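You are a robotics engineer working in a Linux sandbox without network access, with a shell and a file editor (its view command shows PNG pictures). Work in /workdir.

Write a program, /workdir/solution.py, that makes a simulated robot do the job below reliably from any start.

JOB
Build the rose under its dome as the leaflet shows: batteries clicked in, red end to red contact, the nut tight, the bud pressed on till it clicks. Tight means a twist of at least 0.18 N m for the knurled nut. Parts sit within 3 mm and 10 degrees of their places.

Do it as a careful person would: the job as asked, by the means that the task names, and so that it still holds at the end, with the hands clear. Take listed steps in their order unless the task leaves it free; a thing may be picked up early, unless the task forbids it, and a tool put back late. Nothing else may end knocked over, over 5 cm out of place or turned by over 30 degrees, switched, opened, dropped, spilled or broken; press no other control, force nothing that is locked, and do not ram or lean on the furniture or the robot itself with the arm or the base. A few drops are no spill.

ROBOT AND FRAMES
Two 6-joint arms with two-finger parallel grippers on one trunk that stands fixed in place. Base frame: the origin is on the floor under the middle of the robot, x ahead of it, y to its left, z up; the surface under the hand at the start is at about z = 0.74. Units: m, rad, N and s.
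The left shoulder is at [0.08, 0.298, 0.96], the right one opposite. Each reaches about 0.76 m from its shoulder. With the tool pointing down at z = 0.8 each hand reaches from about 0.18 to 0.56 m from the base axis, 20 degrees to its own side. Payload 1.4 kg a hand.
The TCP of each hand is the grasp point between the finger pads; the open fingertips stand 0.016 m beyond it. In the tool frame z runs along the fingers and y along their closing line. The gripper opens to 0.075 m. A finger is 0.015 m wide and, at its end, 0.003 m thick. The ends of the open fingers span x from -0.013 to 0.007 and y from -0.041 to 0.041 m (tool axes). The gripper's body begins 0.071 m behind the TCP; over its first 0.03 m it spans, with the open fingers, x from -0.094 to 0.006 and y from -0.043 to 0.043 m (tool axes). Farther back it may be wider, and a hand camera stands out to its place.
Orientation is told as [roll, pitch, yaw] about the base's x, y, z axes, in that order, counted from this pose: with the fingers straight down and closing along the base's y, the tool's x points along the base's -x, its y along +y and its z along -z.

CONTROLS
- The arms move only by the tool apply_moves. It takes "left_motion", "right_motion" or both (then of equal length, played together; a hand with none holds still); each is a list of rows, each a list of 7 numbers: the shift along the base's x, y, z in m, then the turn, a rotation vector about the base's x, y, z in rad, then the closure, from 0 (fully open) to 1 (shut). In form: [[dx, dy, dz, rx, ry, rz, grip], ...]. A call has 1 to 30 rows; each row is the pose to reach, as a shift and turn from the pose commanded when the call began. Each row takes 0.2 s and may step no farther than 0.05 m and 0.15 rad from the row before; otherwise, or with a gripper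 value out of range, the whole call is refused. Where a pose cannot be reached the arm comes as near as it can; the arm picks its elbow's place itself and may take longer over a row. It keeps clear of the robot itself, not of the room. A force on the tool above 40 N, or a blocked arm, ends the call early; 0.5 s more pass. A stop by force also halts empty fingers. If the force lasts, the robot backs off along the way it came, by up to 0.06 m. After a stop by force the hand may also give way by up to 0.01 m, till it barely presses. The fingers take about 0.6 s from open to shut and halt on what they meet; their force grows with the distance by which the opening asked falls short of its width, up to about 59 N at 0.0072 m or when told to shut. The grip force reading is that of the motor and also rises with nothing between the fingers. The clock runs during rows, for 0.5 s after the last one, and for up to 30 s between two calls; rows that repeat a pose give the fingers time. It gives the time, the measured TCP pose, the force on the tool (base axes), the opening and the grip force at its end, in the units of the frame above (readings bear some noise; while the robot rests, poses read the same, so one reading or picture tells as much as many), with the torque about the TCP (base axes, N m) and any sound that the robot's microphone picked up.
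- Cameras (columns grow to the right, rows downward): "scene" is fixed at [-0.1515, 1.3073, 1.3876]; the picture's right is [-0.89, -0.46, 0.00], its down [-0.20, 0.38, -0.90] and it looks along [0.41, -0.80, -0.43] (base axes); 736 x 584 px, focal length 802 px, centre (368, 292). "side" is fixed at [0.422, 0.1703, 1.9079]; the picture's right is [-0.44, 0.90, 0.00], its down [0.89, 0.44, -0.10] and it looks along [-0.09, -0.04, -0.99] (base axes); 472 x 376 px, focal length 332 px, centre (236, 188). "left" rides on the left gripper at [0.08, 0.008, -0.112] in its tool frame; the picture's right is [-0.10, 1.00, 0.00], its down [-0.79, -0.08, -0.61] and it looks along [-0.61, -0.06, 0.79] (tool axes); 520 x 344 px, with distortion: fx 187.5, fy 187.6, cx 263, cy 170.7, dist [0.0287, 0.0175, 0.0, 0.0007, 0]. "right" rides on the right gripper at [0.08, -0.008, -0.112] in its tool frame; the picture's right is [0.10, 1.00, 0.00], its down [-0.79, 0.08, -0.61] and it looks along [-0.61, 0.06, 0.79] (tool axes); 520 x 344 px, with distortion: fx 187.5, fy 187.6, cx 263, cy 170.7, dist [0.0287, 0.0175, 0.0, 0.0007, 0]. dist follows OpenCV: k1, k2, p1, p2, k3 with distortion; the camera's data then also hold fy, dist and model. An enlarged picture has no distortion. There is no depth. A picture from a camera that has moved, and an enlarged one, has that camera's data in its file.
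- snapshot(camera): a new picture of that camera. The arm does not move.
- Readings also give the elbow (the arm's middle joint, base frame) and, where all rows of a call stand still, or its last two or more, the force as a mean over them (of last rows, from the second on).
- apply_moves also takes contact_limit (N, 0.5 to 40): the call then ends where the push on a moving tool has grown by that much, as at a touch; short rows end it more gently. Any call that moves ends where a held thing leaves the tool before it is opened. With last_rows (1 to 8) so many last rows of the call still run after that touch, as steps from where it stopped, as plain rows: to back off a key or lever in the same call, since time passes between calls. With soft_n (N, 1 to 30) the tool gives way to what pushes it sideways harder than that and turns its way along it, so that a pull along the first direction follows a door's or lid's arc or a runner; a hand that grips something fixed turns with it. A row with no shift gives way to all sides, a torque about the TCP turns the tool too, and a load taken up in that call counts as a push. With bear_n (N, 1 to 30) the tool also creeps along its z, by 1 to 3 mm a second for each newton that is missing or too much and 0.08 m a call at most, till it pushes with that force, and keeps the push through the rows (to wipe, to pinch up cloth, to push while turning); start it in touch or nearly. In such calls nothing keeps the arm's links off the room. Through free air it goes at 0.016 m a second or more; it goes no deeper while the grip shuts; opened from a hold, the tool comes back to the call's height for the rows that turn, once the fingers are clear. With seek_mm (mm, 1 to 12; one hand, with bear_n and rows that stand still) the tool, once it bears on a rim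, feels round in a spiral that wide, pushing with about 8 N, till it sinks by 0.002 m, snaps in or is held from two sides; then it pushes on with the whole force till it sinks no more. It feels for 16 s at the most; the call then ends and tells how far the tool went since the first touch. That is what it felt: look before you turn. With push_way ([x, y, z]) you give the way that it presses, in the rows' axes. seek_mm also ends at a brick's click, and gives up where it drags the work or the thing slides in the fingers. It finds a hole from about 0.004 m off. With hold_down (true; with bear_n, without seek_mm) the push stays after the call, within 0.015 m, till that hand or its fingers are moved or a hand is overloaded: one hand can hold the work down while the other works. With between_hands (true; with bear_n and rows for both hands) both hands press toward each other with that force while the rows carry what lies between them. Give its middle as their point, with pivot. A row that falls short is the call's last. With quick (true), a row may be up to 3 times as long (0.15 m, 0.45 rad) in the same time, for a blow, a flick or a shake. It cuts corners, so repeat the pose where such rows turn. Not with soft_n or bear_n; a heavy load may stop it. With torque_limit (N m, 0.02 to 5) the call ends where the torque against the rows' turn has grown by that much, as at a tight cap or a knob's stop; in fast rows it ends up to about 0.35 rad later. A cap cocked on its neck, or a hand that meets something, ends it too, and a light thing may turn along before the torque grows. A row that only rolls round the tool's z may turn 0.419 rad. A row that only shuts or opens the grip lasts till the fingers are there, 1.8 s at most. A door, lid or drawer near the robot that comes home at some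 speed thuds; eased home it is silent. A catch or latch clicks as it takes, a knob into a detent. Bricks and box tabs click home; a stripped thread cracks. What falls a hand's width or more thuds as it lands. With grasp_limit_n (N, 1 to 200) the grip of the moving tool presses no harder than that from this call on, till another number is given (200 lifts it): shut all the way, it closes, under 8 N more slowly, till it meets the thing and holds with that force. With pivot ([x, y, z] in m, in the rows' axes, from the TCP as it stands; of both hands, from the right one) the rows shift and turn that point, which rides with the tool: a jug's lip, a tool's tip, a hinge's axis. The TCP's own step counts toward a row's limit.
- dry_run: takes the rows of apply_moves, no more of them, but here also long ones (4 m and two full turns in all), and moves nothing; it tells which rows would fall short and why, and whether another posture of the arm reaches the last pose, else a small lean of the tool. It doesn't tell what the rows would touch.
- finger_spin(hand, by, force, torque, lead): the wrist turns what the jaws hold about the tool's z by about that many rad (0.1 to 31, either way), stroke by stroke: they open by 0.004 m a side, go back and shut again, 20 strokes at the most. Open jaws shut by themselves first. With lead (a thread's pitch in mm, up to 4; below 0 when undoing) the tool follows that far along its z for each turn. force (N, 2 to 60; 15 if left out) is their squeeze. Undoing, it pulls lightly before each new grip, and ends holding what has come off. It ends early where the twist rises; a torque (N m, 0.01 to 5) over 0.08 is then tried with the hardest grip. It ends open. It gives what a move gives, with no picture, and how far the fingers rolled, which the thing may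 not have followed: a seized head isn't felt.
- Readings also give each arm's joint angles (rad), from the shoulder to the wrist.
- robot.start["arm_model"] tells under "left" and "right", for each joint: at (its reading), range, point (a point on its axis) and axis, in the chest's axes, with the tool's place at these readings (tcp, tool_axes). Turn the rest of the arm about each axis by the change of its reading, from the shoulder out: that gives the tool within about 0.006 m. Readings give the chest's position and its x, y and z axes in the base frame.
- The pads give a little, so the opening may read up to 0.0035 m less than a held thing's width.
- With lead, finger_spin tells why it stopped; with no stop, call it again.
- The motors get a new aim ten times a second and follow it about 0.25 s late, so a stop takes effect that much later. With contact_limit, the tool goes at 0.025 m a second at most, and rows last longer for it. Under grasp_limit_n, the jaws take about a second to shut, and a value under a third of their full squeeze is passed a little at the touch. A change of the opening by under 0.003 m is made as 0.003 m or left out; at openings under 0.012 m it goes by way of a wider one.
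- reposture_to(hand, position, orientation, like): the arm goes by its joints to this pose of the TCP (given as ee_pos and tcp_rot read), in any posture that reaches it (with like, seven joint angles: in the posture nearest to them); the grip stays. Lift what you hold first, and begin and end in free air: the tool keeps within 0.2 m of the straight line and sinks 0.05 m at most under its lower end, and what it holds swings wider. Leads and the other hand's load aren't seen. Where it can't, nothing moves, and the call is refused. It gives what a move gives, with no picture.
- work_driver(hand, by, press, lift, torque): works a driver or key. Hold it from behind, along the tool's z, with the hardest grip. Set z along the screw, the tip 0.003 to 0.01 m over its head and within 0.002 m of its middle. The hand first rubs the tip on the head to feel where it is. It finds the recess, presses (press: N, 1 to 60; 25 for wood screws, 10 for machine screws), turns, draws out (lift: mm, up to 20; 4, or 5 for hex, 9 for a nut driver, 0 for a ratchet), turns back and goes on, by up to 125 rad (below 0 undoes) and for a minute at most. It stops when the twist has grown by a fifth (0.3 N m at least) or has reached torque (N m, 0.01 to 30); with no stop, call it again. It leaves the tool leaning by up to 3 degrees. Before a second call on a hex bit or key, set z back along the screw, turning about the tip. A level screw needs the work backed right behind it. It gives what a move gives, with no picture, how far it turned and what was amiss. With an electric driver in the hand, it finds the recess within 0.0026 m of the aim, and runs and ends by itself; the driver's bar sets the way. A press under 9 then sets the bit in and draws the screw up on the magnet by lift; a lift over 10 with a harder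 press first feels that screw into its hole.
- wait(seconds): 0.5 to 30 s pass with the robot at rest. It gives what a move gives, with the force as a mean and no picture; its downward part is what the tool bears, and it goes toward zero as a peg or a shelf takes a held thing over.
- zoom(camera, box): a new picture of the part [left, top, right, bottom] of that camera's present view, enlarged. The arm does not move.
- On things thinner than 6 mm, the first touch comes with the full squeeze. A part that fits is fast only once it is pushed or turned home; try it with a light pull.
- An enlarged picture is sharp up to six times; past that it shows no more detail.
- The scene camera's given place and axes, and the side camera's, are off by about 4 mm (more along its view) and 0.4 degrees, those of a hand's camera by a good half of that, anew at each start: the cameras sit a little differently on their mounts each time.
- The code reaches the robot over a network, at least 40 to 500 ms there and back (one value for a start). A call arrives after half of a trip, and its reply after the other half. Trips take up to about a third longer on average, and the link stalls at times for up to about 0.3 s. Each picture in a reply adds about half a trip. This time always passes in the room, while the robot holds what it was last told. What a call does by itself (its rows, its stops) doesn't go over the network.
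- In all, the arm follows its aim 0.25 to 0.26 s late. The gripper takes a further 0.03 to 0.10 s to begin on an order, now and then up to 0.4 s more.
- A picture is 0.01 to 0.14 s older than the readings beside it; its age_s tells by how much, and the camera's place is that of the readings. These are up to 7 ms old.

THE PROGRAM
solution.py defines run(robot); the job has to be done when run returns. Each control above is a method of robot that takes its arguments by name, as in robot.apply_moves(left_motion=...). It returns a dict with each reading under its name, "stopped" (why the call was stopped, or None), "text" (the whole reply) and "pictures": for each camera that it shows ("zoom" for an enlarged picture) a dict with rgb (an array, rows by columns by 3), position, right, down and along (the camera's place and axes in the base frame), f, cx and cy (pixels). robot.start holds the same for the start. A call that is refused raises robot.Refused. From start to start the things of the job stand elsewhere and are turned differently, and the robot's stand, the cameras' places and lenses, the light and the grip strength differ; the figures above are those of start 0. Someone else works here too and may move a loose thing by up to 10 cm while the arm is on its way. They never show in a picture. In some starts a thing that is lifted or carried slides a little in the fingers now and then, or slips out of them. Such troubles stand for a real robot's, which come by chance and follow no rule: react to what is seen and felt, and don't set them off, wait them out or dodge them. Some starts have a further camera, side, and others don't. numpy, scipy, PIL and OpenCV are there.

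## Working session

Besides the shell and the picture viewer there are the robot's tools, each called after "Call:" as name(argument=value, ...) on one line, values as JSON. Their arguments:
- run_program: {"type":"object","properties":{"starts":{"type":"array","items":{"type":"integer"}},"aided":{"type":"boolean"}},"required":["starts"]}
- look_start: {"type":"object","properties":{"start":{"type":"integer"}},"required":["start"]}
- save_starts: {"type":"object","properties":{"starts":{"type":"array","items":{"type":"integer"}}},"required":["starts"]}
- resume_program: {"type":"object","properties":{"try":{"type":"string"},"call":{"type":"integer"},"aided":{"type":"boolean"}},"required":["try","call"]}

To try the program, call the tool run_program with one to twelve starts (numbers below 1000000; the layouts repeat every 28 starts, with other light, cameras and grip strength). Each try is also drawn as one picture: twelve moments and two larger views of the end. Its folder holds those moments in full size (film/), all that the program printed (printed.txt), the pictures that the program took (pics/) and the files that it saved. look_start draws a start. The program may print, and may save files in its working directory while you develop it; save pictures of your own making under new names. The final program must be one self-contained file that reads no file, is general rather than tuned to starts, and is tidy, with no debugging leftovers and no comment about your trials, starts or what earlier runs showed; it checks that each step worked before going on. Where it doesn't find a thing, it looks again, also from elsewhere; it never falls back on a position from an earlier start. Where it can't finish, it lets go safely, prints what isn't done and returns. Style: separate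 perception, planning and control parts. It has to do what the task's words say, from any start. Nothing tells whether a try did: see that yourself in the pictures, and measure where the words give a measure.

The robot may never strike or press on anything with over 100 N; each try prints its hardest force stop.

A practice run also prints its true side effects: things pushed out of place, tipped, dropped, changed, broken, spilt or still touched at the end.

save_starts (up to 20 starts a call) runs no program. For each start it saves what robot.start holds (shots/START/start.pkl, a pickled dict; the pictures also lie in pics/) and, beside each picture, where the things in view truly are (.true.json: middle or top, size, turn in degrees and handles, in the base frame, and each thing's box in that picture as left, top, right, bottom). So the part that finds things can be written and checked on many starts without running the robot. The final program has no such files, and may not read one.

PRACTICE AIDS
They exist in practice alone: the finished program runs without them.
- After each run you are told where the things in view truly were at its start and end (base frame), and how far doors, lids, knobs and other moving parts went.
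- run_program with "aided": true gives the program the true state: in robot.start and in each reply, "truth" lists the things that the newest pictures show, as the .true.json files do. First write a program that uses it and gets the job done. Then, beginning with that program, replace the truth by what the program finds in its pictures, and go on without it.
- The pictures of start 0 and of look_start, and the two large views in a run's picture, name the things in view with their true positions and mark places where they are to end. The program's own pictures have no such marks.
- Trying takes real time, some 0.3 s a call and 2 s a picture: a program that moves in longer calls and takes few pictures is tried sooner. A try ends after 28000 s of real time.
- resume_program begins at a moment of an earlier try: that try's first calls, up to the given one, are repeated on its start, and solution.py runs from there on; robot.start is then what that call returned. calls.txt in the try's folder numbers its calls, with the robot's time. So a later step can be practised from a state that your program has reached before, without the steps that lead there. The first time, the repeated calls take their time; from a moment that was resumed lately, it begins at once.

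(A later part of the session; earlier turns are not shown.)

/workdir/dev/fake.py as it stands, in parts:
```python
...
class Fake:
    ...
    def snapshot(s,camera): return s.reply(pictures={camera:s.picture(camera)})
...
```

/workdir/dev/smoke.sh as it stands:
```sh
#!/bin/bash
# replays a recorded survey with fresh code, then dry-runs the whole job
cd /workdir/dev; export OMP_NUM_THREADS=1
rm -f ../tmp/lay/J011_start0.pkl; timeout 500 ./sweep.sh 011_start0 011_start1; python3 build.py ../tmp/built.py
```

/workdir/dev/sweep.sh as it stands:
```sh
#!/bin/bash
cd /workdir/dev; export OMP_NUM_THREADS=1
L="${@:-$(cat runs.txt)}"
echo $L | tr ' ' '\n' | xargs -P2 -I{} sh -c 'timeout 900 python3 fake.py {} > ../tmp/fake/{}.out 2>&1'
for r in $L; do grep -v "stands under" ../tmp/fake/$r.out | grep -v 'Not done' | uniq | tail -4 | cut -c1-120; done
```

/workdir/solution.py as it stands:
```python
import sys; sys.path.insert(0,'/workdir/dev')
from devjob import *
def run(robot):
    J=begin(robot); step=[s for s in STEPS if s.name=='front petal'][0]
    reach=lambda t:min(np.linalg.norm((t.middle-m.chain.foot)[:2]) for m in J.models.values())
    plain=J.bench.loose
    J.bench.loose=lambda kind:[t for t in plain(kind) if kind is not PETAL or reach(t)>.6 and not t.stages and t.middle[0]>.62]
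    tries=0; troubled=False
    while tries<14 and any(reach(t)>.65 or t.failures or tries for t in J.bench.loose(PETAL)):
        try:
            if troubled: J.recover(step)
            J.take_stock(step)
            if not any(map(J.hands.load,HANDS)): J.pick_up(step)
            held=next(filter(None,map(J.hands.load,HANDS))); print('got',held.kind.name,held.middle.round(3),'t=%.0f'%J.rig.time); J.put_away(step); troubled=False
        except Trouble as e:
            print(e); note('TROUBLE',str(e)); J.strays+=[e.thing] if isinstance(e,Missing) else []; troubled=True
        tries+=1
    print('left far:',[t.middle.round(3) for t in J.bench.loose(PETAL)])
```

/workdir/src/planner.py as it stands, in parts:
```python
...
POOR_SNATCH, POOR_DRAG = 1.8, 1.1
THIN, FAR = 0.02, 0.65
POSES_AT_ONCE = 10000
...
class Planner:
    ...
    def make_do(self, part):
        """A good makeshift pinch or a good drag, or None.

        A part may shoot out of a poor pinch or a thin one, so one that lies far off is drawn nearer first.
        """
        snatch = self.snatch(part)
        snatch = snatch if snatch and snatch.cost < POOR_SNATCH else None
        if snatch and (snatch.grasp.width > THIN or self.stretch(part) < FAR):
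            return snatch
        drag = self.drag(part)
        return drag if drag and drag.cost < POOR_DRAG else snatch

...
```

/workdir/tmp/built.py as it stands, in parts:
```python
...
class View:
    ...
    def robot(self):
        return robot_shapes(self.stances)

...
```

Call:
run_program(starts=[703,704,707,711,713,719,727,714], aided=true)

```text
start 703: the program ran to its end; ended at 187 s after 147 calls; force stops 0; side effects: none; picture: runs/056_start703/film.png
truly, at the start (base frame, m): dome base middle [0.598, -0.074, 0.767], turned 26.0 degrees; battery cover middle [0.438, -0.398, 0.747], turned 121.0 degrees; rose stem middle [0.538, 0.085, 0.799], turned -90.0 degrees; rose leaf middle [0.374, 0.003, 0.745], turned -7.0 degrees; rose leaf middle [0.344, 0.051, 0.745], turned -27.0 degrees; rose leaf middle [0.439, 0.207, 0.757], turned -83.0 degrees; rose calyx middle [0.449, 0.088, 0.761], turned -126.0 degrees; outer petal middle [0.625, 0.436, 0.744], turned -61.0 degrees; outer petal middle [0.491, 0.421, 0.744], turned -147.0 degrees; outer petal middle [0.661, 0.225, 0.744], turned -70.0 degrees; outer petal middle [0.717, 0.041, 0.744], turned 139.0 degrees; large petal ring middle [0.719, 0.283, 0.76], turned 57.0 degrees; small petal ring middle [0.386, 0.377, 0.757], turned -147.0 degrees; clear dome middle [0.602, -0.335, 0.831], turned 95.0 degrees; battery middle [0.327, -0.069, 0.747], turned 91.0 degrees; battery middle [0.323, -0.344, 0.747], turned -75.0 degrees
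truly, at the end (base frame, m): dome base middle [0.598, -0.074, 0.767], turned 26.0 degrees; battery cover middle [0.438, -0.398, 0.747], turned 121.0 degrees; rose stem middle [0.538, 0.085, 0.799], turned -90.0 degrees; rose leaf middle [0.374, 0.003, 0.745], turned -7.0 degrees; rose leaf middle [0.344, 0.051, 0.745], turned -27.0 degrees; rose leaf middle [0.439, 0.207, 0.757], turned -83.0 degrees; rose calyx middle [0.449, 0.088, 0.761], turned -126.0 degrees; outer petal middle [0.625, 0.436, 0.744], turned -61.0 degrees; outer petal middle [0.491, 0.421, 0.744], turned -147.0 degrees; outer petal middle [0.467, -0.073, 0.744], turned -26.0 degrees; outer petal middle [0.391, -0.117, 0.744], turned 123.0 degrees; large petal ring middle [0.719, 0.283, 0.76], turned 57.0 degrees; small petal ring middle [0.386, 0.377, 0.757], turned -147.0 degrees; clear dome middle [0.602, -0.335, 0.831], turned 95.0 degrees; battery middle [0.327, -0.069, 0.747], turned 91.0 degrees; battery middle [0.323, -0.344, 0.747], turned -75.0 degrees
got petal [0.668 0.218 0.779] t=92
got petal [0.688 0.06  0.781] t=179
left far: []

start 704: the program ran to its end; ended at 195 s after 141 calls; force stops 0; side effects: none; picture: runs/056_start704/film.png
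truly, at the start (base frame, m): dome base middle [0.439, -0.213, 0.767], turned -1.0 degrees; battery cover middle [0.338, -0.503, 0.747], turned 94.0 degrees; rose stem middle [0.448, -0.074, 0.799], turned -91.0 degrees; rose leaf middle [0.309, 0.22, 0.745], turned -90.0 degrees; rose leaf middle [0.37, -0.066, 0.752], turned -9.0 degrees; rose leaf middle [0.225, -0.282, 0.748], turned -32.0 degrees; rose calyx middle [0.224, -0.024, 0.75], turned 180.0 degrees; outer petal middle [0.587, 0.158, 0.744], turned 0.0 degrees; outer petal middle [0.449, 0.275, 0.744], turned -16.0 degrees; outer petal middle [0.719, 0.06, 0.744], turned -124.0 degrees; outer petal middle [0.26, -0.13, 0.744], turned -90.0 degrees; large petal ring middle [0.56, -0.066, 0.76], turned -10.0 degrees; small petal ring middle [0.241, 0.235, 0.757], turned -21.0 degrees; clear dome middle [0.478, -0.476, 0.831], turned -92.0 degrees; battery middle [0.47, -0.587, 0.747], turned -23.0 degrees; battery middle [0.258, -0.601, 0.747], turned 174.0 degrees
truly, at the end (base frame, m): dome base middle [0.439, -0.213, 0.767], turned -1.0 degrees; battery cover middle [0.338, -0.503, 0.747], turned 94.0 degrees; rose stem middle [0.448, -0.074, 0.799], turned -91.0 degrees; rose leaf middle [0.309, 0.22, 0.745], turned -90.0 degrees; rose leaf middle [0.37, -0.066, 0.752], turned -9.0 degrees; rose leaf middle [0.225, -0.282, 0.748], turned -32.0 degrees; rose calyx middle [0.224, -0.024, 0.75], turned 180.0 degrees; outer petal middle [0.587, 0.158, 0.744], turned 0.0 degrees; outer petal middle [0.449, 0.275, 0.744], turned -16.0 degrees; outer petal middle [0.546, 0.305, 0.744], turned 148.0 degrees; outer petal middle [0.26, -0.13, 0.744], turned -90.0 degrees; large petal ring middle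 [0.56, -0.066, 0.76], turned -10.0 degrees; small petal ring middle [0.241, 0.235, 0.757], turned -21.0 degrees; clear dome middle [0.478, -0.476, 0.831], turned -92.0 degrees; battery middle [0.47, -0.587, 0.747], turned -23.0 degrees; battery middle [0.258, -0.601, 0.747], turned 174.0 degrees
got petal [0.621 0.067 0.783] t=186
left far: []

start 707: the program ran to its end; ended at 252 s after 168 calls; force stops 0; side effects: none; picture: runs/056_start707/film.png
truly, at the start (base frame, m): dome base middle [0.526, 0.089, 0.767], turned 67.0 degrees; battery cover middle [0.388, -0.226, 0.747], turned 40.0 degrees; rose stem middle [0.488, 0.235, 0.799], turned -90.0 degrees; rose leaf middle [0.379, 0.537, 0.745], turned -156.0 degrees; rose leaf middle [0.295, 0.033, 0.745], turned -65.0 degrees; rose leaf middle [0.424, 0.285, 0.75], turned 111.0 degrees; rose calyx middle [0.314, 0.534, 0.75], turned 82.0 degrees; outer petal middle [0.752, 0.432, 0.744], turned 118.0 degrees; outer petal middle [0.57, 0.38, 0.77], turned 0.0 degrees; outer petal middle [0.667, 0.333, 0.744], turned 153.0 degrees; outer petal middle [0.625, 0.301, 0.744], turned -102.0 degrees; large petal ring middle [0.441, 0.445, 0.76], turned 18.0 degrees; small petal ring middle [0.376, 0.166, 0.757], turned 146.0 degrees; clear dome middle [0.629, -0.238, 0.831], turned -10.0 degrees; battery middle [0.384, 0.078, 0.747], turned 64.0 degrees; battery middle [0.556, -0.12, 0.747], turned -89.0 degrees
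truly, at the end (base frame, m): dome base middle [0.526, 0.089, 0.767], turned 67.0 degrees; battery cover middle [0.388, -0.226, 0.747], turned 40.0 degrees; rose stem middle [0.488, 0.235, 0.799], turned -90.0 degrees; rose leaf middle [0.379, 0.537, 0.745], turned -156.0 degrees; rose leaf middle [0.295, 0.033, 0.745], turned -65.0 degrees; rose leaf middle [0.424, 0.285, 0.75], turned 111.0 degrees; rose calyx middle [0.314, 0.534, 0.75], turned 82.0 degrees; outer petal middle [0.405, 0.009, 0.744], turned -174.0 degrees; outer petal middle [0.57, 0.38, 0.77], turned 0.0 degrees; outer petal middle [0.463, -0.052, 0.744], turned 169.0 degrees; outer petal middle [0.624, 0.301, 0.744], turned -102.0 degrees; large petal ring middle [0.441, 0.445, 0.76], turned 18.0 degrees; small petal ring middle [0.376, 0.166, 0.757], turned 146.0 degrees; clear dome middle [0.629, -0.238, 0.831], turned -10.0 degrees; battery middle [0.384, 0.078, 0.747], turned 64.0 degrees; battery middle [0.556, -0.12, 0.747], turned -89.0 degrees
got petal [0.67  0.335 0.778] t=125
got petal [0.683 0.453 0.792] t=241
left far: []

start 711: the program ran to its end; ended at 202 s after 152 calls; force stops 0; side effects: none; picture: runs/056_start711/film.png
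truly, at the start (base frame, m): dome base middle [0.465, -0.126, 0.767], turned 4.0 degrees; battery cover middle [0.342, -0.435, 0.747], turned 102.0 degrees; rose stem middle [0.488, 0.035, 0.799], turned -90.0 degrees; rose leaf middle [0.322, 0.075, 0.757], turned -97.0 degrees; rose leaf middle [0.268, 0.176, 0.75], turned -9.0 degrees; rose leaf middle [0.325, -0.048, 0.745], turned -9.0 degrees; rose calyx middle [0.412, 0.075, 0.752], turned -130.0 degrees; outer petal middle [0.593, 0.388, 0.744], turned -43.0 degrees; outer petal middle [0.785, 0.286, 0.744], turned -130.0 degrees; outer petal middle [0.603, 0.022, 0.744], turned -43.0 degrees; outer petal middle [0.625, -0.298, 0.744], turned 105.0 degrees; large petal ring middle [0.423, 0.338, 0.76], turned 112.0 degrees; small petal ring middle [0.624, 0.173, 0.757], turned 85.0 degrees; clear dome middle [0.499, -0.383, 0.831], turned 6.0 degrees; battery middle [0.44, 0.005, 0.747], turned 94.0 degrees; battery middle [0.629, -0.158, 0.747], turned -157.0 degrees
truly, at the end (base frame, m): dome base middle [0.465, -0.126, 0.767], turned 4.0 degrees; battery cover middle [0.342, -0.435, 0.747], turned 102.0 degrees; rose stem middle [0.488, 0.035, 0.799], turned -90.0 degrees; rose leaf middle [0.322, 0.075, 0.757], turned -97.0 degrees; rose leaf middle [0.268, 0.176, 0.75], turned -9.0 degrees; rose leaf middle [0.325, -0.048, 0.745], turned -9.0 degrees; rose calyx middle [0.412, 0.075, 0.752], turned -130.0 degrees; outer petal middle [0.593, 0.388, 0.744], turned -43.0 degrees; outer petal middle [0.349, -0.184, 0.744], turned -171.0 degrees; outer petal middle [0.603, 0.022, 0.744], turned -43.0 degrees; outer petal middle [0.625, -0.298, 0.744], turned 105.0 degrees; large petal ring middle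 [0.423, 0.338, 0.76], turned 112.0 degrees; small petal ring middle [0.624, 0.173, 0.757], turned 85.0 degrees; clear dome middle [0.499, -0.383, 0.831], turned 6.0 degrees; battery middle [0.44, 0.005, 0.747], turned 94.0 degrees; battery middle [0.629, -0.158, 0.747], turned -157.0 degrees
got petal [0.708 0.295 0.775] t=190
left far: []

start 713: the program ran to its end; ended at 201 s after 138 calls; force stops 0; side effects: none; picture: runs/056_start713/film.png
truly, at the start (base frame, m): dome base middle [0.476, -0.084, 0.767], turned -90.0 degrees; battery cover middle [0.347, -0.423, 0.747], turned 16.0 degrees; rose stem middle [0.488, 0.035, 0.799], turned -90.0 degrees; rose leaf middle [0.338, 0.344, 0.745], turned 71.0 degrees; rose leaf middle [0.341, -0.118, 0.745], turned -32.0 degrees; rose leaf middle [0.269, 0.025, 0.745], turned -96.0 degrees; rose calyx middle [0.28, 0.179, 0.75], turned 37.0 degrees; outer petal middle [0.619, 0.083, 0.744], turned -1.0 degrees; outer petal middle [0.763, 0.192, 0.744], turned 131.0 degrees; outer petal middle [0.598, 0.225, 0.744], turned 71.0 degrees; outer petal middle [0.52, 0.314, 0.744], turned 88.0 degrees; large petal ring middle [0.633, 0.166, 0.76], turned -116.0 degrees; small petal ring middle [0.444, 0.147, 0.757], turned 16.0 degrees; clear dome middle [0.558, -0.465, 0.831], turned 141.0 degrees; battery middle [0.591, -0.312, 0.747], turned -85.0 degrees; battery middle [0.477, -0.217, 0.747], turned -2.0 degrees
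truly, at the end (base frame, m): dome base middle [0.476, -0.084, 0.767], turned -90.0 degrees; battery cover middle [0.347, -0.423, 0.747], turned 16.0 degrees; rose stem middle [0.488, 0.035, 0.799], turned -90.0 degrees; rose leaf middle [0.338, 0.344, 0.745], turned 71.0 degrees; rose leaf middle [0.341, -0.118, 0.745], turned -32.0 degrees; rose leaf middle [0.269, 0.025, 0.745], turned -96.0 degrees; rose calyx middle [0.28, 0.179, 0.75], turned 37.0 degrees; outer petal middle [0.342, -0.043, 0.744], turned -92.0 degrees; outer petal middle [0.387, -0.178, 0.744], turned 133.0 degrees; outer petal middle [0.598, 0.225, 0.744], turned 71.0 degrees; outer petal middle [0.52, 0.314, 0.744], turned 88.0 degrees; large petal ring middle [0.633, 0.166, 0.76], turned -116.0 degrees; small petal ring middle [0.444, 0.147, 0.757], turned 16.0 degrees; clear dome middle [0.558, -0.465, 0.831], turned 141.0 degrees; battery middle [0.591, -0.312, 0.747], turned -85.0 degrees; battery middle [0.477, -0.217, 0.747], turned -2.0 degrees
got petal [0.622 0.078 0.781] t=133
got petal [0.739 0.186 0.777] t=189
left far: []

start 719: the program ran to its end; ended at 234 s after 158 calls; force stops 0; side effects: none; picture: runs/056_start719/film.png
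truly, at the start (base frame, m): dome base middle [0.461, -0.204, 0.767], turned -93.0 degrees; battery cover middle [0.373, -0.516, 0.747], turned 12.0 degrees; rose stem middle [0.485, -0.081, 0.799], turned -85.0 degrees; rose leaf middle [0.285, -0.147, 0.745], turned -168.0 degrees; rose leaf middle [0.433, 0.073, 0.749], turned 93.0 degrees; rose leaf middle [0.621, -0.054, 0.745], turned -95.0 degrees; rose calyx middle [0.644, 0.198, 0.75], turned -21.0 degrees; outer petal middle [0.71, 0.027, 0.744], turned 172.0 degrees; outer petal middle [0.704, 0.144, 0.744], turned -98.0 degrees; outer petal middle [0.567, 0.185, 0.744], turned 120.0 degrees; outer petal middle [0.515, -0.28, 0.744], turned -100.0 degrees; large petal ring middle [0.49, 0.112, 0.776], turned 101.0 degrees; small petal ring middle [0.509, 0.222, 0.757], turned 167.0 degrees; clear dome middle [0.571, -0.512, 0.831], turned 16.0 degrees; battery middle [0.617, -0.192, 0.747], turned 55.0 degrees; battery middle [0.457, -0.394, 0.747], turned -35.0 degrees
truly, at the end (base frame, m): dome base middle [0.461, -0.204, 0.767], turned -93.0 degrees; battery cover middle [0.373, -0.516, 0.747], turned 12.0 degrees; rose stem middle [0.485, -0.081, 0.799], turned -85.0 degrees; rose leaf middle [0.285, -0.147, 0.745], turned -168.0 degrees; rose leaf middle [0.433, 0.073, 0.749], turned 93.0 degrees; rose leaf middle [0.621, -0.054, 0.745], turned -95.0 degrees; rose calyx middle [0.644, 0.198, 0.75], turned -21.0 degrees; outer petal middle [0.369, -0.135, 0.744], turned 143.0 degrees; outer petal middle [0.307, 0.24, 0.744], turned 108.0 degrees; outer petal middle [0.567, 0.185, 0.744], turned 120.0 degrees; outer petal middle [0.515, -0.28, 0.744], turned -100.0 degrees; large petal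 ring middle [0.49, 0.112, 0.776], turned 101.0 degrees; small petal ring middle [0.509, 0.222, 0.757], turned 167.0 degrees; clear dome middle [0.571, -0.512, 0.831], turned 16.0 degrees; battery middle [0.617, -0.192, 0.747], turned 55.0 degrees; battery middle [0.457, -0.394, 0.747], turned -35.0 degrees
the fingers missed the petal
got petal [0.667 0.14  0.784] t=173
got petal [0.691 0.042 0.781] t=223
left far: []

start 727: the program ran to its end; ended at 131 s after 123 calls; force stops 0; side effects: none; picture: runs/056_start727/film.png
truly, at the start (base frame, m): dome base middle [0.472, -0.209, 0.767], turned 164.0 degrees; battery cover middle [0.372, -0.514, 0.747], turned -125.0 degrees; rose stem middle [0.498, -0.047, 0.799], turned -97.0 degrees; rose leaf middle [0.272, 0.189, 0.745], turned 120.0 degrees; rose leaf middle [0.288, -0.148, 0.745], turned 105.0 degrees; rose leaf middle [0.413, -0.048, 0.752], turned 5.0 degrees; rose calyx middle [0.311, 0.022, 0.761], turned 172.0 degrees; outer petal middle [0.752, 0.123, 0.744], turned 155.0 degrees; outer petal middle [0.434, 0.278, 0.744], turned -34.0 degrees; outer petal middle [0.293, 0.257, 0.744], turned 0.0 degrees; outer petal middle [0.557, -0.332, 0.744], turned -44.0 degrees; large petal ring middle [0.603, 0.241, 0.76], turned 179.0 degrees; small petal ring middle [0.329, -0.235, 0.757], turned -62.0 degrees; clear dome middle [0.574, -0.525, 0.831], turned 115.0 degrees; battery middle [0.461, -0.376, 0.747], turned -152.0 degrees; battery middle [0.274, -0.303, 0.747], turned -99.0 degrees
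truly, at the end (base frame, m): dome base middle [0.472, -0.209, 0.767], turned 164.0 degrees; battery cover middle [0.372, -0.514, 0.747], turned -125.0 degrees; rose stem middle [0.498, -0.047, 0.799], turned -97.0 degrees; rose leaf middle [0.272, 0.189, 0.745], turned 120.0 degrees; rose leaf middle [0.288, -0.148, 0.745], turned 105.0 degrees; rose leaf middle [0.413, -0.048, 0.752], turned 5.0 degrees; rose calyx middle [0.311, 0.022, 0.761], turned 172.0 degrees; outer petal middle [0.453, 0.203, 0.744], turned 92.0 degrees; outer petal middle [0.434, 0.278, 0.744], turned -34.0 degrees; outer petal middle [0.293, 0.257, 0.744], turned 0.0 degrees; outer petal middle [0.557, -0.332, 0.744], turned -44.0 degrees; large petal ring middle [0.603, 0.241, 0.76], turned 179.0 degrees; small petal ring middle [0.329, -0.235, 0.757], turned -62.0 degrees; clear dome middle [0.574, -0.525, 0.831], turned 115.0 degrees; battery middle [0.461, -0.376, 0.747], turned -152.0 degrees; battery middle [0.274, -0.303, 0.747], turned -99.0 degrees
got petal [0.71  0.143 0.778] t=122
left far: []

start 714: the program ran to its end; ended at 106 s after 114 calls; force stops 0; side effects: none; picture: runs/056_start714/film.png
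truly, at the start (base frame, m): dome base middle [0.465, -0.181, 0.767], turned -79.0 degrees; battery cover middle [0.304, -0.483, 0.747], turned -31.0 degrees; rose stem middle [0.486, -0.042, 0.799], turned -91.0 degrees; rose leaf middle [0.352, 0.182, 0.757], turned 158.0 degrees; rose leaf middle [0.314, 0.284, 0.745], turned -100.0 degrees; rose leaf middle [0.296, 0.009, 0.752], turned 96.0 degrees; rose calyx middle [0.292, -0.074, 0.752], turned -64.0 degrees; outer petal middle [0.529, 0.276, 0.744], turned 24.0 degrees; outer petal middle [0.444, 0.114, 0.751], turned 0.0 degrees; outer petal middle [0.586, -0.176, 0.744], turned -39.0 degrees; outer petal middle [0.738, 0.278, 0.744], turned -145.0 degrees; large petal ring middle [0.627, 0.126, 0.76], turned -1.0 degrees; small petal ring middle [0.474, 0.247, 0.754], turned 31.0 degrees; clear dome middle [0.497, -0.411, 0.831], turned 7.0 degrees; battery middle [0.605, -0.299, 0.747], turned 165.0 degrees; battery middle [0.325, -0.233, 0.747], turned -42.0 degrees
truly, at the end (base frame, m): dome base middle [0.465, -0.181, 0.767], turned -79.0 degrees; battery cover middle [0.304, -0.483, 0.747], turned -31.0 degrees; rose stem middle [0.486, -0.042, 0.799], turned -91.0 degrees; rose leaf middle [0.352, 0.182, 0.757], turned 158.0 degrees; rose leaf middle [0.314, 0.284, 0.745], turned -100.0 degrees; rose leaf middle [0.296, 0.009, 0.752], turned 96.0 degrees; rose calyx middle [0.292, -0.074, 0.752], turned -64.0 degrees; outer petal middle [0.529, 0.276, 0.744], turned 24.0 degrees; outer petal middle [0.444, 0.114, 0.751], turned 0.0 degrees; outer petal middle [0.586, -0.176, 0.744], turned -39.0 degrees; outer petal middle [0.385, 0.298, 0.744], turned 168.0 degrees; large petal ring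 middle [0.627, 0.126, 0.76], turned -1.0 degrees; small petal ring middle [0.474, 0.247, 0.754], turned 31.0 degrees; clear dome middle [0.497, -0.411, 0.831], turned 7.0 degrees; battery middle [0.605, -0.299, 0.747], turned 165.0 degrees; battery middle [0.325, -0.233, 0.747], turned -42.0 degrees
got petal [0.742 0.273 0.774] t=97
left far: []
```

```bash
cd /workdir; sed -i 's/^THIN, FAR = 0.02, 0.65/THIN_PINCH, OUTLYING = 0.02, 0.65/; s/snatch.grasp.width > THIN or self.stretch(part) < FAR/snatch.grasp.width > THIN_PINCH or self.stretch(part) < OUTLYING/' src/planner.py; grep -n "OUTLYING\|THIN_PINCH" src/*.py; for r in runs/056_*; do echo "== $r"; grep -E "PLAN|TROUBLE|shut|dragged|at grasp|before pick" $r/notes.txt | cut -c1-130; done
```

```text
src/planner.py:20:THIN_PINCH, OUTLYING = 0.02, 0.65
src/planner.py:387:        if snatch and (snatch.grasp.width > THIN_PINCH or self.stretch(part) < OUTLYING):
== runs/056_start703
[103] PLAN front petal left 4.4 28.8 w 4.0 None
[106] before pick petal 0.82 d[-0.2 -0.7 -1.4 0deg] le/sc
[107] at grasp [-2. 1.8 -0. ] elbow 0.80
[109] at grasp [ 0.3 1.1 -0.2] elbow 0.79
[110] shut 2.9 50.4
[117] PLAN front petal left 0.3 46.9 w 0.0 makeshift [-37. 15.3 0. ]
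[120] before pick petal 0.88 d[-1.5 -0.1 -0.3 1deg] le/sc
[122] dragged [-1.5 1.0 -1.9 0deg]
[125] before pick petal 0.88 d[8.9 -2.4 -0.1 4deg] le/sc
[125] PLAN front petal left 0.2 42.3 w 0.0 makeshift [-15.3 37. 0. ]
[128] before pick petal 0.88 d[2.3 -1.7 -1.0 0deg] le/sc
[130] dragged [1.0 -1.8 2.4 1deg]
[133] before pick petal 0.85 d[-0.9 0.9 0.5 8deg] le/sc
[133] PLAN front petal left 1.1 45.9 w 45.6 makeshift None
[136] before pick petal 0.89 d[0.1 -0.1 -0.7 1deg] le/sc
[137] at grasp [-0.8 2.8 0. ] elbow 0.73
[139] at grasp [-0.1 -0.5 0.3] elbow 0.70
[140] shut 43.9 16.8
== runs/056_start704
[102] PLAN front petal left 0.3 53.4 w 0.0 makeshift [-55.4 23. 0. ]
[105] before pick petal 0.78 d[-0.2 1.0 -1.1 1deg] le/sc
[107] dragged [-0.7 1.4 -1.2 0deg]
[110] before pick petal 0.85 d[7.0 -3.4 -5.2 13deg] le/sc
[110] PLAN front petal left 0.2 37.4 w 0.0 makeshift [-55.4 23. 0. ]
[113] before pick petal 0.89 d[0.3 0.7 -0.4 0deg] le/sc
[115] dragged [-2.4 0.2 -3.0 0deg]
[118] before pick petal 0.23 d[5.7 -2.9 -3.5 8deg] le/sc
[120] before pick petal 0.87 d[2.7 -2.4 -0.3 8deg] le/sc
[120] PLAN front petal left 0.1 37.6 w 0.0 makeshift [-60. 0. 0.]
[123] before pick petal 0.90 d[0.4 -1.0 -1.5 1deg] le/si
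[125] dragged [2.3 1.2 -0.3 1deg]
[128] before pick petal 0.90 d[2.1 1.3 1.4 6deg] le/si
[128] PLAN front petal left 4.4 30.8 w 4.0 None
[131] before pick petal 0.89 d[-0.7 -0.3 -0.2 1deg] le/sc
[133] at grasp [-1.1 0.5 0.8] elbow 0.81
[134] shut 3.0 53.2
== runs/056_start707
[103] PLAN front petal left 6.1 37.1 w 44.0 None
[106] before pick petal 0.88 d[-0.2 -0.1 -1.8 1deg] le/sc
[107] at grasp [-1.5 1.3 0.6] elbow 1.13
[108] shut 43.9 16.3
[116] PLAN front petal left 0.3 51.9 w 0.0 makeshift [-55.4 23. 0. ]
[119] before pick petal 0.88 d[-0.2 0.1 -2.1 0deg] le/sc
[121] dragged [0.7 -2.8 0.5 1deg]
[124] before pick petal 0.89 d[3.7 -3.9 -1.5 1deg] le/sc
[124] PLAN front petal left 0.2 37.0 w 0.0 makeshift [-60. 0. 0.]
[127] before pick petal 0.89 d[0.4 -1.4 -1.9 0deg] le/sc
[129] dragged [-1.2 2.2 -0.9 0deg]
[132] before pick petal 0.07 d[0.9 0.4 1.1 5deg] le/sc
[134] before pick petal 0.89 d[2.2 0.4 -0.0 9deg] le/sc
[134] PLAN front petal left 0.2 42.3 w 0.0 makeshift [-60. 0. 0.]
[137] before pick petal 0.86 d[0.1 -0.7 -2.7 0deg] le/sc
[139] dragged [0.3 -2.9 -2.1 1deg]
[142] before pick petal 0.19 d[1.4 -0.1 1.1 10deg] le/sc
[144] before pick petal 0.85 d[1.8 -0.9 -0.8 8deg] le/sc
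[144] PLAN front petal left 0.2 40.3 w 0.0 makeshift [-60. 0. 0.]
[147] before pick petal 0.89 d[-0.1 -0.3 -2.8 0deg] le/sc
[149] dragged [2.6 -1.4 -1.1 1deg]
[152] before pick petal 0.25 d[0.7 1.0 -2.0 5deg] le/sc
[154] before pick petal 0.89 d[4.0 0.7 -2.1 9deg] le/sc
[154] PLAN front petal left 5.7 24.5 w 4.0 None
[157] before pick petal 0.88 d[0.3 1.0 -1.6 0deg] le/sc
[158] at grasp [0.7 1.5 3.6] elbow 0.54
[160] at grasp [-0.7 0.2 -1.5] elbow 0.54
[161] shut 2.9 33.6
== runs/056_start711
[101] PLAN front petal left 0.4 53.0 w 0.0 makeshift [-60. 0. 0.]
[104] before pick petal 0.89 d[0.5 0.9 -1.5 1deg] le/si
[106] dragged [-0.9 -0.2 -1.5 0deg]
[109] before pick petal 0.26 d[3.4 0.1 1.2 8deg] le/si
[111] before pick petal 0.85 d[2.9 0.4 -1.2 8deg] le/si
[111] PLAN front petal left 0.3 54.5 w 0.0 makeshift [-60. 0. 0.]
[114] before pick petal 0.77 d[0.7 -1.8 -2.8 0deg] le/sc
[116] dragged [-1.6 0.5 -1.5 1deg]
[119] before pick petal 0.82 d[4.1 -1.7 -1.2 8deg] le/sc
[119] PLAN front petal left 0.2 40.0 w 0.0 makeshift [-60. 0. 0.]
[122] before pick petal 0.88 d[-0.3 -0.4 -2.9 0deg] le/sc
[124] dragged [-0.3 4.5 -0.9 0deg]
[127] before pick petal 0.59 d[8.8 -3.5 -5.2 17deg] le/sc
[127] PLAN front petal left 0.9 44.1 w 44.0 makeshift None
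[130] before pick petal 0.83 d[-0.4 3.3 -2.8 6deg] le/sc
[130] PLAN front petal left 0.2 41.7 w 0.0 makeshift [-55.4 23. 0. ]
[133] before pick petal 0.82 d[0.7 -0.5 -2.4 0deg] le/sc
[135] dragged [1.8 -2.1 -0.7 1deg]
[138] before pick petal 0.24 d[1.3 -1.9 3.8 9deg] le/si
[140] before pick petal 0.88 d[1.9 -2.4 1.7 7deg] le/si
[140] PLAN front petal left 0.9 44.1 w 44.2 makeshift None
[143] before pick petal 0.88 d[-0.1 0.9 -1.3 0deg] le/sc
[144] at grasp [ 0.9 -0.8 0.2] elbow 0.96
[145] shut 43.3 15.9
== runs/056_start713
[102] PLAN front petal left 3.6 25.5 w 4.0 None
[105] before pick petal 0.89 d[-1.0 -0.2 -0.5 0deg] le/si
[106] at grasp [ 1.9 -0.6 1.9] elbow 0.84
[108] at grasp [0.2 0.6 0.2] elbow 0.86
[109] shut 3.1 53.5
[117] PLAN front petal left 0.4 45.6 w 0.0 makeshift [-55.4 23. 0. ]
[121] before pick petal 0.88 d[-1.2 -0.3 -0.8 0deg] le/sc
[123] dragged [-2.4 1.8 -2.9 1deg]
[126] before pick petal 0.51 d[1.0 -1.8 0.6 13deg] le/sc
[126] PLAN front petal left 0.5 52.8 w 45.1 makeshift None
[129] before pick petal 0.88 d[1.2 0.9 -2.0 11deg] le/si
[130] at grasp [ 0.3 1.1 -0.4] elbow 0.56
[131] shut 44.2 15.7
== runs/056_start714
[102] PLAN front petal left 1.3 52.0 w 44.7 makeshift None
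[105] before pick petal 0.84 d[-0.2 -0.4 -2.0 1deg] le/si
[106] at grasp [ 0.5 -1.1 0.2] elbow 0.71
[107] shut 42.9 16.4
== runs/056_start719
[102] PLAN front petal left 0.2 36.4 w 0.0 makeshift [-55.4 -23. 0. ]
[105] before pick petal 0.77 d[-1.2 -0.7 -2.0 1deg] le/sc
[107] dragged [2.1 4.5 -0.1 1deg]
[110] before pick petal 0.88 d[8.0 8.2 -4.7 8deg] le/sc
[110] PLAN front petal left 4.5 26.3 w 4.0 None
[113] before pick petal 0.89 d[1.1 2.6 -1.7 0deg] le/sc
[114] at grasp [-0.8 1. 0.8] elbow 0.74
[115] shut 0.0 11.1
[117] TROUBLE the fingers missed the petal
[118] PLAN front petal left 5.1 45.4 w 4.0 None
[121] before pick petal 0.86 d[1.4 0.0 0.1 7deg] le/sc
[121] PLAN front petal left 1.2 43.2 w 45.3 makeshift None
[124] before pick petal 0.86 d[0.0 -0.4 -1.6 1deg] le/sc
[125] at grasp [0.2 3. 0.1] elbow 0.69
[127] at grasp [ 1.4 -0.8 2. ] elbow 0.65
[128] shut 43.7 16.7
[136] PLAN front petal left 0.2 47.9 w 0.0 makeshift [-55.4 23. 0. ]
[139] before pick petal 0.87 d[-1.7 1.1 -0.7 1deg] le/si
[141] dragged [-3.6 -2.9 -3.3 1deg]
[144] before pick petal 0.21 d[1.0 -0.3 -0.3 10deg] le/sc
[146] before pick petal 0.76 d[5.6 -3.9 -1.6 1deg] le/sc
[146] PLAN front petal left 1.1 47.1 w 44.8 makeshift None
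[149] before pick petal 0.86 d[0.9 0.4 -2.1 0deg] le/sc
[150] at grasp [ 0.1 1. -0.5] elbow 0.65
[151] shut 43.0 17.3
== runs/056_start727
[103] PLAN front petal left 0.4 46.3 w 0.0 makeshift [-55.4 23. 0. ]
[106] before pick petal 0.85 d[-0.3 0.1 -2.7 1deg] le/sc
[108] dragged [2.7 -1.3 3.6 1deg]
[111] before pick petal 0.87 d[4.7 -2.6 -1.5 7deg] le/sc
[111] PLAN front petal left 1.1 46.7 w 45.4 makeshift None
[114] before pick petal 0.87 d[0.8 0.3 -2.1 0deg] le/sc
[115] at grasp [-0.1 1.2 0.9] elbow 0.92
[116] shut 44.0 16.6
```

```bash
cd /workdir; cat runs/055_start560/printed.txt; sed -n 95,150p runs/055_start560/calls.txt | paste -sd'|' | cut -c1-2500; (python3 dev/build.py; timeout 400 dev/smoke.sh 2>&1 | tail -15)
```

```text
front battery: stopped in row 16 (right hand): the force on the tool passed its limit at 40 N (the readings are from after the stop); the commanded pose is now the measured one
The rose stands under its dome.
95 92.0 s snapshot|96 92.7 s zoom|97 93.4 s zoom|98 94.0 s zoom|99 94.6 s zoom|100 95.2 s zoom|101 95.8 s zoom|102 96.5 s zoom|103 127.1 s snapshot|104 133.0 s apply_moves|105 133.3 s zoom|106 135.7 s apply_moves|107 137.1 s apply_moves|108 139.2 s apply_moves|109 139.6 s zoom|110 140.2 s zoom|111 142.9 s apply_moves|112 144.9 s apply_moves|113 145.3 s zoom|114 145.9 s zoom|115 147.9 s apply_moves|116 148.3 s zoom|117 149.0 s zoom|118 151.0 s apply_moves|119 153.3 s apply_moves|120 155.7 s apply_moves|121 157.2 s apply_moves|122 158.5 s apply_moves|123 160.4 s apply_moves|124 160.9 s zoom|125 161.5 s zoom|126 162.3 s snapshot|127 167.6 s apply_moves|128 168.7 s reposture_to|129 172.7 s apply_moves|130 173.8 s reposture_to|131 175.0 s reposture_to|132 175.4 s snapshot|133 178.1 s apply_moves|134 178.5 s zoom|135 179.1 s zoom|136 181.7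 s apply_moves|137 183.1 s apply_moves|138 185.2 s apply_moves|139 185.7 s zoom|140 186.4 s zoom|141 191.7 s apply_moves|142 193.3 s apply_moves|143 193.8 s zoom|144 194.4 s zoom|145 197.3 s apply_moves|146 199.0 s apply_moves|147 200.7 s apply_moves|148 202.4 s apply_moves|149 205.0 s apply_moves|150 207.4 s apply_moves
twice: {}
unused: []
undefined: set()
lines 4206 longest 132
011_start0 70s robot 560s
011_start1 34s robot 602s
twice: {}
unused: []
undefined: set()
lines 4206 longest 132
```

```bash
cd /workdir; cp solution.py tmp/solution_057.py; rm -rf tmp/src_057; cp -r src tmp/src_057; cat > solution.py <<'E'
import cv2
def run(robot):
    for k,v in robot.start.items():
        if k not in ('pictures','arm_model','text','truth'): print(k,v)
    for c in ('scene','right','left','side'):
        try: robot.snapshot(camera=c)
        except Exception as e: print(c,e)
E
```

```text
(no output)
```

Call:
resume_program(try="055_start560", call=127, aided=true)

```text
start 560: the program ran to its end; ended at 170 s after 4 calls; force stops 0; side effects: none; picture: runs/057_start560/film.png
truly, at the start (base frame, m): dome base middle [0.435, 0.11, 0.767], turned -95.0 degrees; battery cover middle [0.331, -0.187, 0.747], turned 110.0 degrees; rose stem middle [0.445, 0.286, 0.799], turned -89.0 degrees; rose leaf middle [0.224, 0.495, 0.745], turned -115.0 degrees; rose leaf middle [0.272, 0.208, 0.745], turned 107.0 degrees; rose leaf middle [0.27, 0.378, 0.755], turned -164.0 degrees; rose calyx middle [0.313, 0.496, 0.761], turned -114.0 degrees; outer petal middle [0.62, 0.534, 0.744], turned 78.0 degrees; outer petal middle [0.391, 0.445, 0.744], turned -83.0 degrees; outer petal middle [0.612, 0.494, 0.744], turned -141.0 degrees; outer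 petal middle [0.291, 0.068, 0.744], turned 89.0 degrees; large petal ring middle [0.289, 0.586, 0.76], turned 100.0 degrees; small petal ring middle [0.564, 0.14, 0.757], turned -157.0 degrees; clear dome middle [0.51, -0.219, 0.831], turned -50.0 degrees; battery middle [0.546, 0.022, 0.747], turned -74.0 degrees; battery middle [0.505, -0.085, 0.747], turned 146.0 degrees
truly, at the end (base frame, m): dome base middle [0.435, 0.11, 0.767], turned -95.0 degrees; battery cover middle [0.331, -0.187, 0.747], turned 110.0 degrees; rose stem middle [0.445, 0.286, 0.799], turned -89.0 degrees; rose leaf middle [0.224, 0.495, 0.745], turned -115.0 degrees; rose leaf middle [0.272, 0.208, 0.745], turned 107.0 degrees; rose leaf middle [0.27, 0.378, 0.755], turned -164.0 degrees; rose calyx middle [0.313, 0.496, 0.761], turned -114.0 degrees; outer petal middle [0.62, 0.534, 0.744], turned 78.0 degrees; outer petal middle [0.391, 0.445, 0.744], turned -83.0 degrees; outer petal middle [0.612, 0.494, 0.744], turned -141.0 degrees; outer petal middle [0.291, 0.068, 0.744], turned 89.0 degrees; large petal ring middle [0.289, 0.586, 0.76], turned 100.0 degrees; small petal ring middle [0.564, 0.14, 0.757], turned -157.0 degrees; clear dome middle [0.465, -0.156, 0.831], turned -50.0 degrees; battery middle [0.463, 0.107, 0.761], turned -95.0 degrees; battery middle [0.505, -0.085, 0.747], turned 146.0 degrees
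stopped None
t 167.6
left_ee_pos [0.2412, 0.3806, 1.1543]
left_tcp_rot [0.033, -0.757, 0.375]
left_force [0.7, -1.4, -3.0]
left_torque [0.04, -0.07, 0.01]
left_width 0.0175
left_grip_force 0.0
left_joint angles [-0.403, -0.55, 0.0, 1.6, 1.332, 1.585, -0.021]
left_elbow [-0.048, 0.254, 1.1851]
right_ee_pos [0.2509, -0.3838, 1.1627]
right_tcp_rot [0.0, -0.808, -0.41]
right_force [-0.2, -0.3, -0.8]
right_torque [0.02, -0.02, 0.01]
right_width 0.0151
right_grip_force 0.0
right_joint angles [-0.415, -0.545, 0.0, 1.59, 1.29, 1.567, -0.005]
right_elbow [-0.0469, -0.253, 1.186]
left joints allow a turn about the tool's z of [2.269, -2.443]
chest position [0.0, -0.0, 0.9599]
chest axes [[1.0, 0.0, 0.0], [0.0, 1.0, 0.0], [0.0, 0.0, 1.0]]
```

Call:
resume_program(try="055_start560", call=129, aided=true)

```text
start 560: the program ran to its end; ended at 175 s after 4 calls; force stops 1, the hardest at 40 N; side effects: none; picture: runs/058_start560/film.png
truly, at the start (base frame, m): dome base middle [0.435, 0.11, 0.767], turned -95.0 degrees; battery cover middle [0.331, -0.187, 0.747], turned 110.0 degrees; rose stem middle [0.445, 0.286, 0.799], turned -89.0 degrees; rose leaf middle [0.224, 0.495, 0.745], turned -115.0 degrees; rose leaf middle [0.272, 0.208, 0.745], turned 107.0 degrees; rose leaf middle [0.27, 0.378, 0.755], turned -164.0 degrees; rose calyx middle [0.313, 0.496, 0.761], turned -114.0 degrees; outer petal middle [0.62, 0.534, 0.744], turned 78.0 degrees; outer petal middle [0.391, 0.445, 0.744], turned -83.0 degrees; outer petal middle [0.612, 0.494, 0.744], turned -141.0 degrees; outer petal middle [0.291, 0.068, 0.744], turned 89.0 degrees; large petal ring middle [0.289, 0.586, 0.76], turned 100.0 degrees; small petal ring middle [0.564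, 0.14, 0.757], turned -157.0 degrees; clear dome middle [0.51, -0.219, 0.831], turned -50.0 degrees; battery middle [0.546, 0.022, 0.747], turned -74.0 degrees; battery middle [0.505, -0.085, 0.747], turned 146.0 degrees
truly, at the end (base frame, m): dome base middle [0.435, 0.11, 0.767], turned -95.0 degrees; battery cover middle [0.331, -0.187, 0.747], turned 110.0 degrees; rose stem middle [0.445, 0.286, 0.799], turned -89.0 degrees; rose leaf middle [0.224, 0.495, 0.745], turned -115.0 degrees; rose leaf middle [0.272, 0.208, 0.745], turned 107.0 degrees; rose leaf middle [0.27, 0.378, 0.755], turned -164.0 degrees; rose calyx middle [0.313, 0.496, 0.761], turned -114.0 degrees; outer petal middle [0.62, 0.534, 0.744], turned 78.0 degrees; outer petal middle [0.391, 0.445, 0.744], turned -83.0 degrees; outer petal middle [0.612, 0.494, 0.744], turned -141.0 degrees; outer petal middle [0.291, 0.068, 0.744], turned 89.0 degrees; large petal ring middle [0.289, 0.586, 0.76], turned 100.0 degrees; small petal ring middle [0.564, 0.14, 0.757], turned -157.0 degrees; clear dome middle [0.455, -0.16, 0.831], turned -47.0 degrees; battery middle [0.463, 0.107, 0.761], turned -95.0 degrees; battery middle [0.505, -0.085, 0.747], turned 146.0 degrees
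stopped stopped in row 16 (right hand): the force on the tool passed its limit at 40 N (the readings are from after the stop); the commanded pose is now the measured one
t 172.7
left_ee_pos [0.2415, 0.3803, 1.1545]
left_tcp_rot [0.031, -0.759, 0.374]
left_force [0.2, -0.5, -1.1]
left_torque [0.01, -0.03, 0.01]
left_width 0.0175
left_grip_force 0.0
left_joint angles [-0.401, -0.55, 0.0, 1.599, 1.332, 1.583, -0.021]
left_elbow [-0.048, 0.254, 1.1851]
right_ee_pos [0.5296, -0.0832, 0.8858]
right_tcp_rot [0.161, -0.368, -0.609]
right_force [-0.9, -0.4, -1.1]
right_torque [0.01, 0.04, 0.0]
right_width 0.0281
right_grip_force 0.0
right_joint angles [0.436, 0.801, 0.0, 1.084, 0.927, 1.799, 0.977]
right_elbow [0.2501, -0.211, 1.144]
right joints allow a turn about the tool's z of [1.047, -3.142]
chest position [0.0, -0.0, 0.9599]
chest axes [[1.0, 0.0, 0.0], [0.0, 1.0, 0.0], [0.0, 0.0, 1.0]]
stops so far 1, the hardest at 40 N
stopped in row 16 (right hand) the force on the tool passed its limit at 40 N (the readings are from after the stop); the commanded pose is now the measured one
```

```bash
cd /workdir; cat src/scout.py; ls runs/058_start560/pics
```

```text
import numpy as np
from geometry import *
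from kinematics import *
from shapes import *
from spotting import *
from bench import *
from control import *
from sight import *
from skills import *
from survey import *

# ----------------------------------------------------------------------------
# Noticing that things have moved, and finding them again.
# ----------------------------------------------------------------------------
STRAY = 0.14


class Scout:
    def __init__(self, hands):
        self.hands, self.rig, self.bench, self.sight = hands, hands.rig, hands.bench, hands.sight
        self.cameras, self.shown = self.sight.cameras, {}

    def colour_shares(self, view, thing):
        """How surely each point on a thing shows in its own colour; nan where it is hidden."""
        mesh = thing.kind.mesh
        points, faces = mesh.scatter(max(3 * MM, mesh.radius / 20))
        solid = mesh.colours[faces] != GLASS
        points, colours = apply(thing.pose, points[solid]), mesh.colours[faces[solid]]
        clear = view.shows(points) & ~meets(view, points, [other.shape for other in self.bench.things], 3 * MM)[0]
        shares = view.palette(view.sample(view.project(points)[None])[0])[np.arange(len(points)), colours]
        return np.where(clear, shares, np.nan)

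    def moved_things(self):
        """The loose things that have lost their colour in a fixed camera's picture since they last showed in it."""
        view, moved = self.cameras.take("scene"), []
        for thing in self.bench.things:
            if thing.holder is None and thing.kind is not LEAFLET:
                shares = self.colour_shares(view, thing)
                place, before = self.shown.get(thing, (thing.middle, shares))
                if np.linalg.norm(place - thing.middle) > 4 * MM:
                    place, before = thing.middle, shares
                both = np.isfinite(shares + before)
                if before[both].sum() > max(4, 0.2 * np.nansum(before)) and shares[both].sum() < 0.55 * before[both].sum():
                    note("moved", thing.kind.name, "%.1f %.1f" % (before[both].sum(), shares[both].sum()))  # dev
                    moved.append(thing)
                self.shown[thing] = place, np.where(np.isfinite(shares), shares, before)
        return moved

    def empty_hands(self):
        return [hand for hand in HANDS if not self.hands.load(hand)]

    def views_round(self, marks, points, count):
        """Pictures of these points from so many lookouts of each empty hand, and from the fixed cameras."""
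        views = []
        for hand in self.empty_hands():
            self.hands.rise(hand)
            self.hands.park(hand)
        for hand in self.empty_hands():
            for _ in range(count):
                if self.hands.post(hand, marks, [view.pose[:3, 3] for view in views], -0.1):
                    views += filter(None, [self.cameras.enlarge(hand, points)])
            self.hands.park(hand)
        return views + list(filter(None, [self.cameras.enlarge(camera, points) for camera in self.cameras.fixed]))

    def views_of_bench(self, swing):
        """The first round of pictures again, with the arms swung aside by this angle."""
        views = []
        for hand in self.empty_hands():
            for posture in SURVEY_POSTURES + swing * np.eye(6)[0]:
                if self.hands.travel(hand, posture):
                    views += self.cameras.beyond_fingers(hand)
            self.hands.park(hand)
        return views + [view for camera in self.cameras.fixed for view in self.cameras.tiles(camera, BENCH, 2.6)]

    def follow_base(self, old, views):
        """Puts the base that was known, with all that is built on it, where a base has now been found."""
        bench, new = self.bench, next(iter(self.bench.of(BASE)), None)
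        base = old or new
        if new is not old:
            bench.things = [thing for thing in bench.things if thing is not new] + [base]
        if new not in (old, None):
            base.pose = shifted(base.pose, new.middle - base.middle)
            bench.settle(base, views)
            if not any(cover.holder is base for cover in bench.of(COVER)):
                base.pose = spun_to_marks(BASE, base.pose, best_views(views, base.middle, BASE.mesh.radius, 8))
            note("base found", base.middle, "%.2f" % base.agreement, np.arctan2(base.pose[1, 0], base.pose[0, 0]) / DEG)  # dev

    def take_in(self, views, low, high, lost=None):
        """Brings the bench up to date with what these views show of a stretch of it."""
        bench, before, base = self.bench, list(self.bench.things), next(iter(self.bench.of(BASE)), None)
        self.cameras.calibration.pin(views)
        bench.drop_unseen(views, low, high, lost)
        chart = Chart(views, low, high)
        bench.find_flat_things(chart)
        self.follow_base(base, views)
        bench.find_tall_things(chart)
        bench.find_small_parts(chart)
        for calyx in bench.of(CALYX):
            if calyx not in before:
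                calyx.pose = spun_to_marks(CALYX, calyx.pose, best_views(views, calyx.middle, CALYX.mesh.radius, 8))
        for thing in bench.things:  # dev
            if thing not in before:  # dev
                note("found", thing.kind.name, "%.2f" % thing.agreement, thing.middle, thing.kind.unrest(thing.pose) / DEG + 1)  # dev

    def views_of_base(self):
        base = self.bench.of(BASE)[0]
        return self.views_round(marks_on(base) + 0.02 * UP, np.vstack([box(base.middle, 0.09), base.middle + 0.14 * UP]), 3)

    def search_base(self, kind):
        if self.bench.of(BASE) and kind is not DOME:
            middle, views = self.bench.of(BASE)[0].middle[:2], self.views_of_base()
            self.cameras.calibration.pin(views)
            self.bench.find_on_base(kind, Chart(views, middle - 0.09, middle + 0.09))
            for thing in self.bench.of(kind):  # dev
                note("on base?", thing.kind.name, "%.2f" % thing.agreement, thing.middle)  # dev

    def search(self, kind, lost=None, in_seat=bool):
        """Looks round where a thing was lost, over the whole bench, in its seat and on the base; tells whether none is lacking.

        The bench goes first, since a part is easily mistaken among the rose's own.
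        """
        if lost:
            spot = np.r_[lost.middle[:2], TABLE_HEIGHT + 0.01]
            marks = spot + np.stack(np.meshgrid(*[np.linspace(-0.07, 0.07, 5)] * 2, [0]), -1).reshape(-1, 3)
            reach = STRAY + (kind.mesh.radius if kind in UPRIGHT else 0)
            points = np.vstack([box(spot, reach)[[0, 1, 3, 4]], spot + 2 * kind.mesh.middle])
            self.take_in(self.views_round(marks, points, 3), spot[:2] - reach, spot[:2] + reach, lost)
        for swing in (0.0, 0.15):
            if self.bench.lacks(kind):
                self.take_in(self.views_of_bench(swing), BENCH_LOW, BENCH_HIGH)
            if self.bench.lacks(kind) and not in_seat():
                self.search_base(kind)
        return not self.bench.lacks(kind)

    def lies_elsewhere(self, thing):
        """Whether one more loose thing of a built-in part's kind turns up, and not in that part's place."""
        self.bench.things.remove(thing)
        try:
            self.search(thing.kind, thing)
        finally:
            self.bench.things = [other for other in self.bench.things
                                 if other.kind is not thing.kind or np.linalg.norm(other.middle - thing.middle) > 4 * MM] + [thing]
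        return len(self.bench.of(thing.kind)) > thing.kind.count
153_scene.json
153_scene.png
154_right.json
154_right.png
155_left.json
155_left.png
156_side.json
156_side.png
```

```bash
cd /workdir; ls runs/055_start560/pics | sed -n 95,150p | paste -sd' '; python3 - <<'E'
import cv2,glob,numpy as np
fs=sorted(glob.glob('runs/055_start560/pics/*scene.png'))[:8]; print(fs)
ims=[cv2.putText(cv2.resize(cv2.imread(f)[150:450,300:736],None,fx=1.1,fy=1.1),f.split('/')[-1],(5,20),0,.6,(255,255,255),2) for f in fs]
ims+= [ims[0]*0]*(8-len(ims))
cv2.imwrite('tmp/a.jpg',np.vstack([np.hstack(ims[:4]),np.hstack(ims[4:])]))
E
```

```text
061_zoom.json 061_zoom.png 064_left.json 064_left.png 065_zoom.json 065_zoom.png 066_zoom.json 066_zoom.png 067_right.json 067_right.png 068_zoom.json 068_zoom.png 069_zoom.json 069_zoom.png 072_left.json 072_left.png 073_zoom.json 073_zoom.png 074_zoom.json 074_zoom.png 075_right.json 075_right.png 076_zoom.json 076_zoom.png 077_zoom.json 077_zoom.png 080_left.json 080_left.png 081_zoom.json 081_zoom.png 082_zoom.json 082_zoom.png 083_right.json 083_right.png 084_zoom.json 084_zoom.png 085_zoom.json 085_zoom.png 088_left.json 088_left.png 089_zoom.json 089_zoom.png 090_zoom.json 090_zoom.png 091_right.json 091_right.png 092_zoom.json 092_zoom.png 093_zoom.json 093_zoom.png 096_left.json 096_left.png 097_zoom.json 097_zoom.png 098_zoom.json 098_zoom.png
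['runs/055_start560/pics/000_scene.png', 'runs/055_start560/pics/104_scene.png', 'runs/055_start560/pics/118_scene.png', 'runs/055_start560/pics/145_scene.png', 'runs/055_start560/pics/152_scene.png', 'runs/055_start560/pics/179_scene.png', 'runs/055_start560/pics/204_scene.png', 'runs/055_start560/pics/322_scene.png']
```

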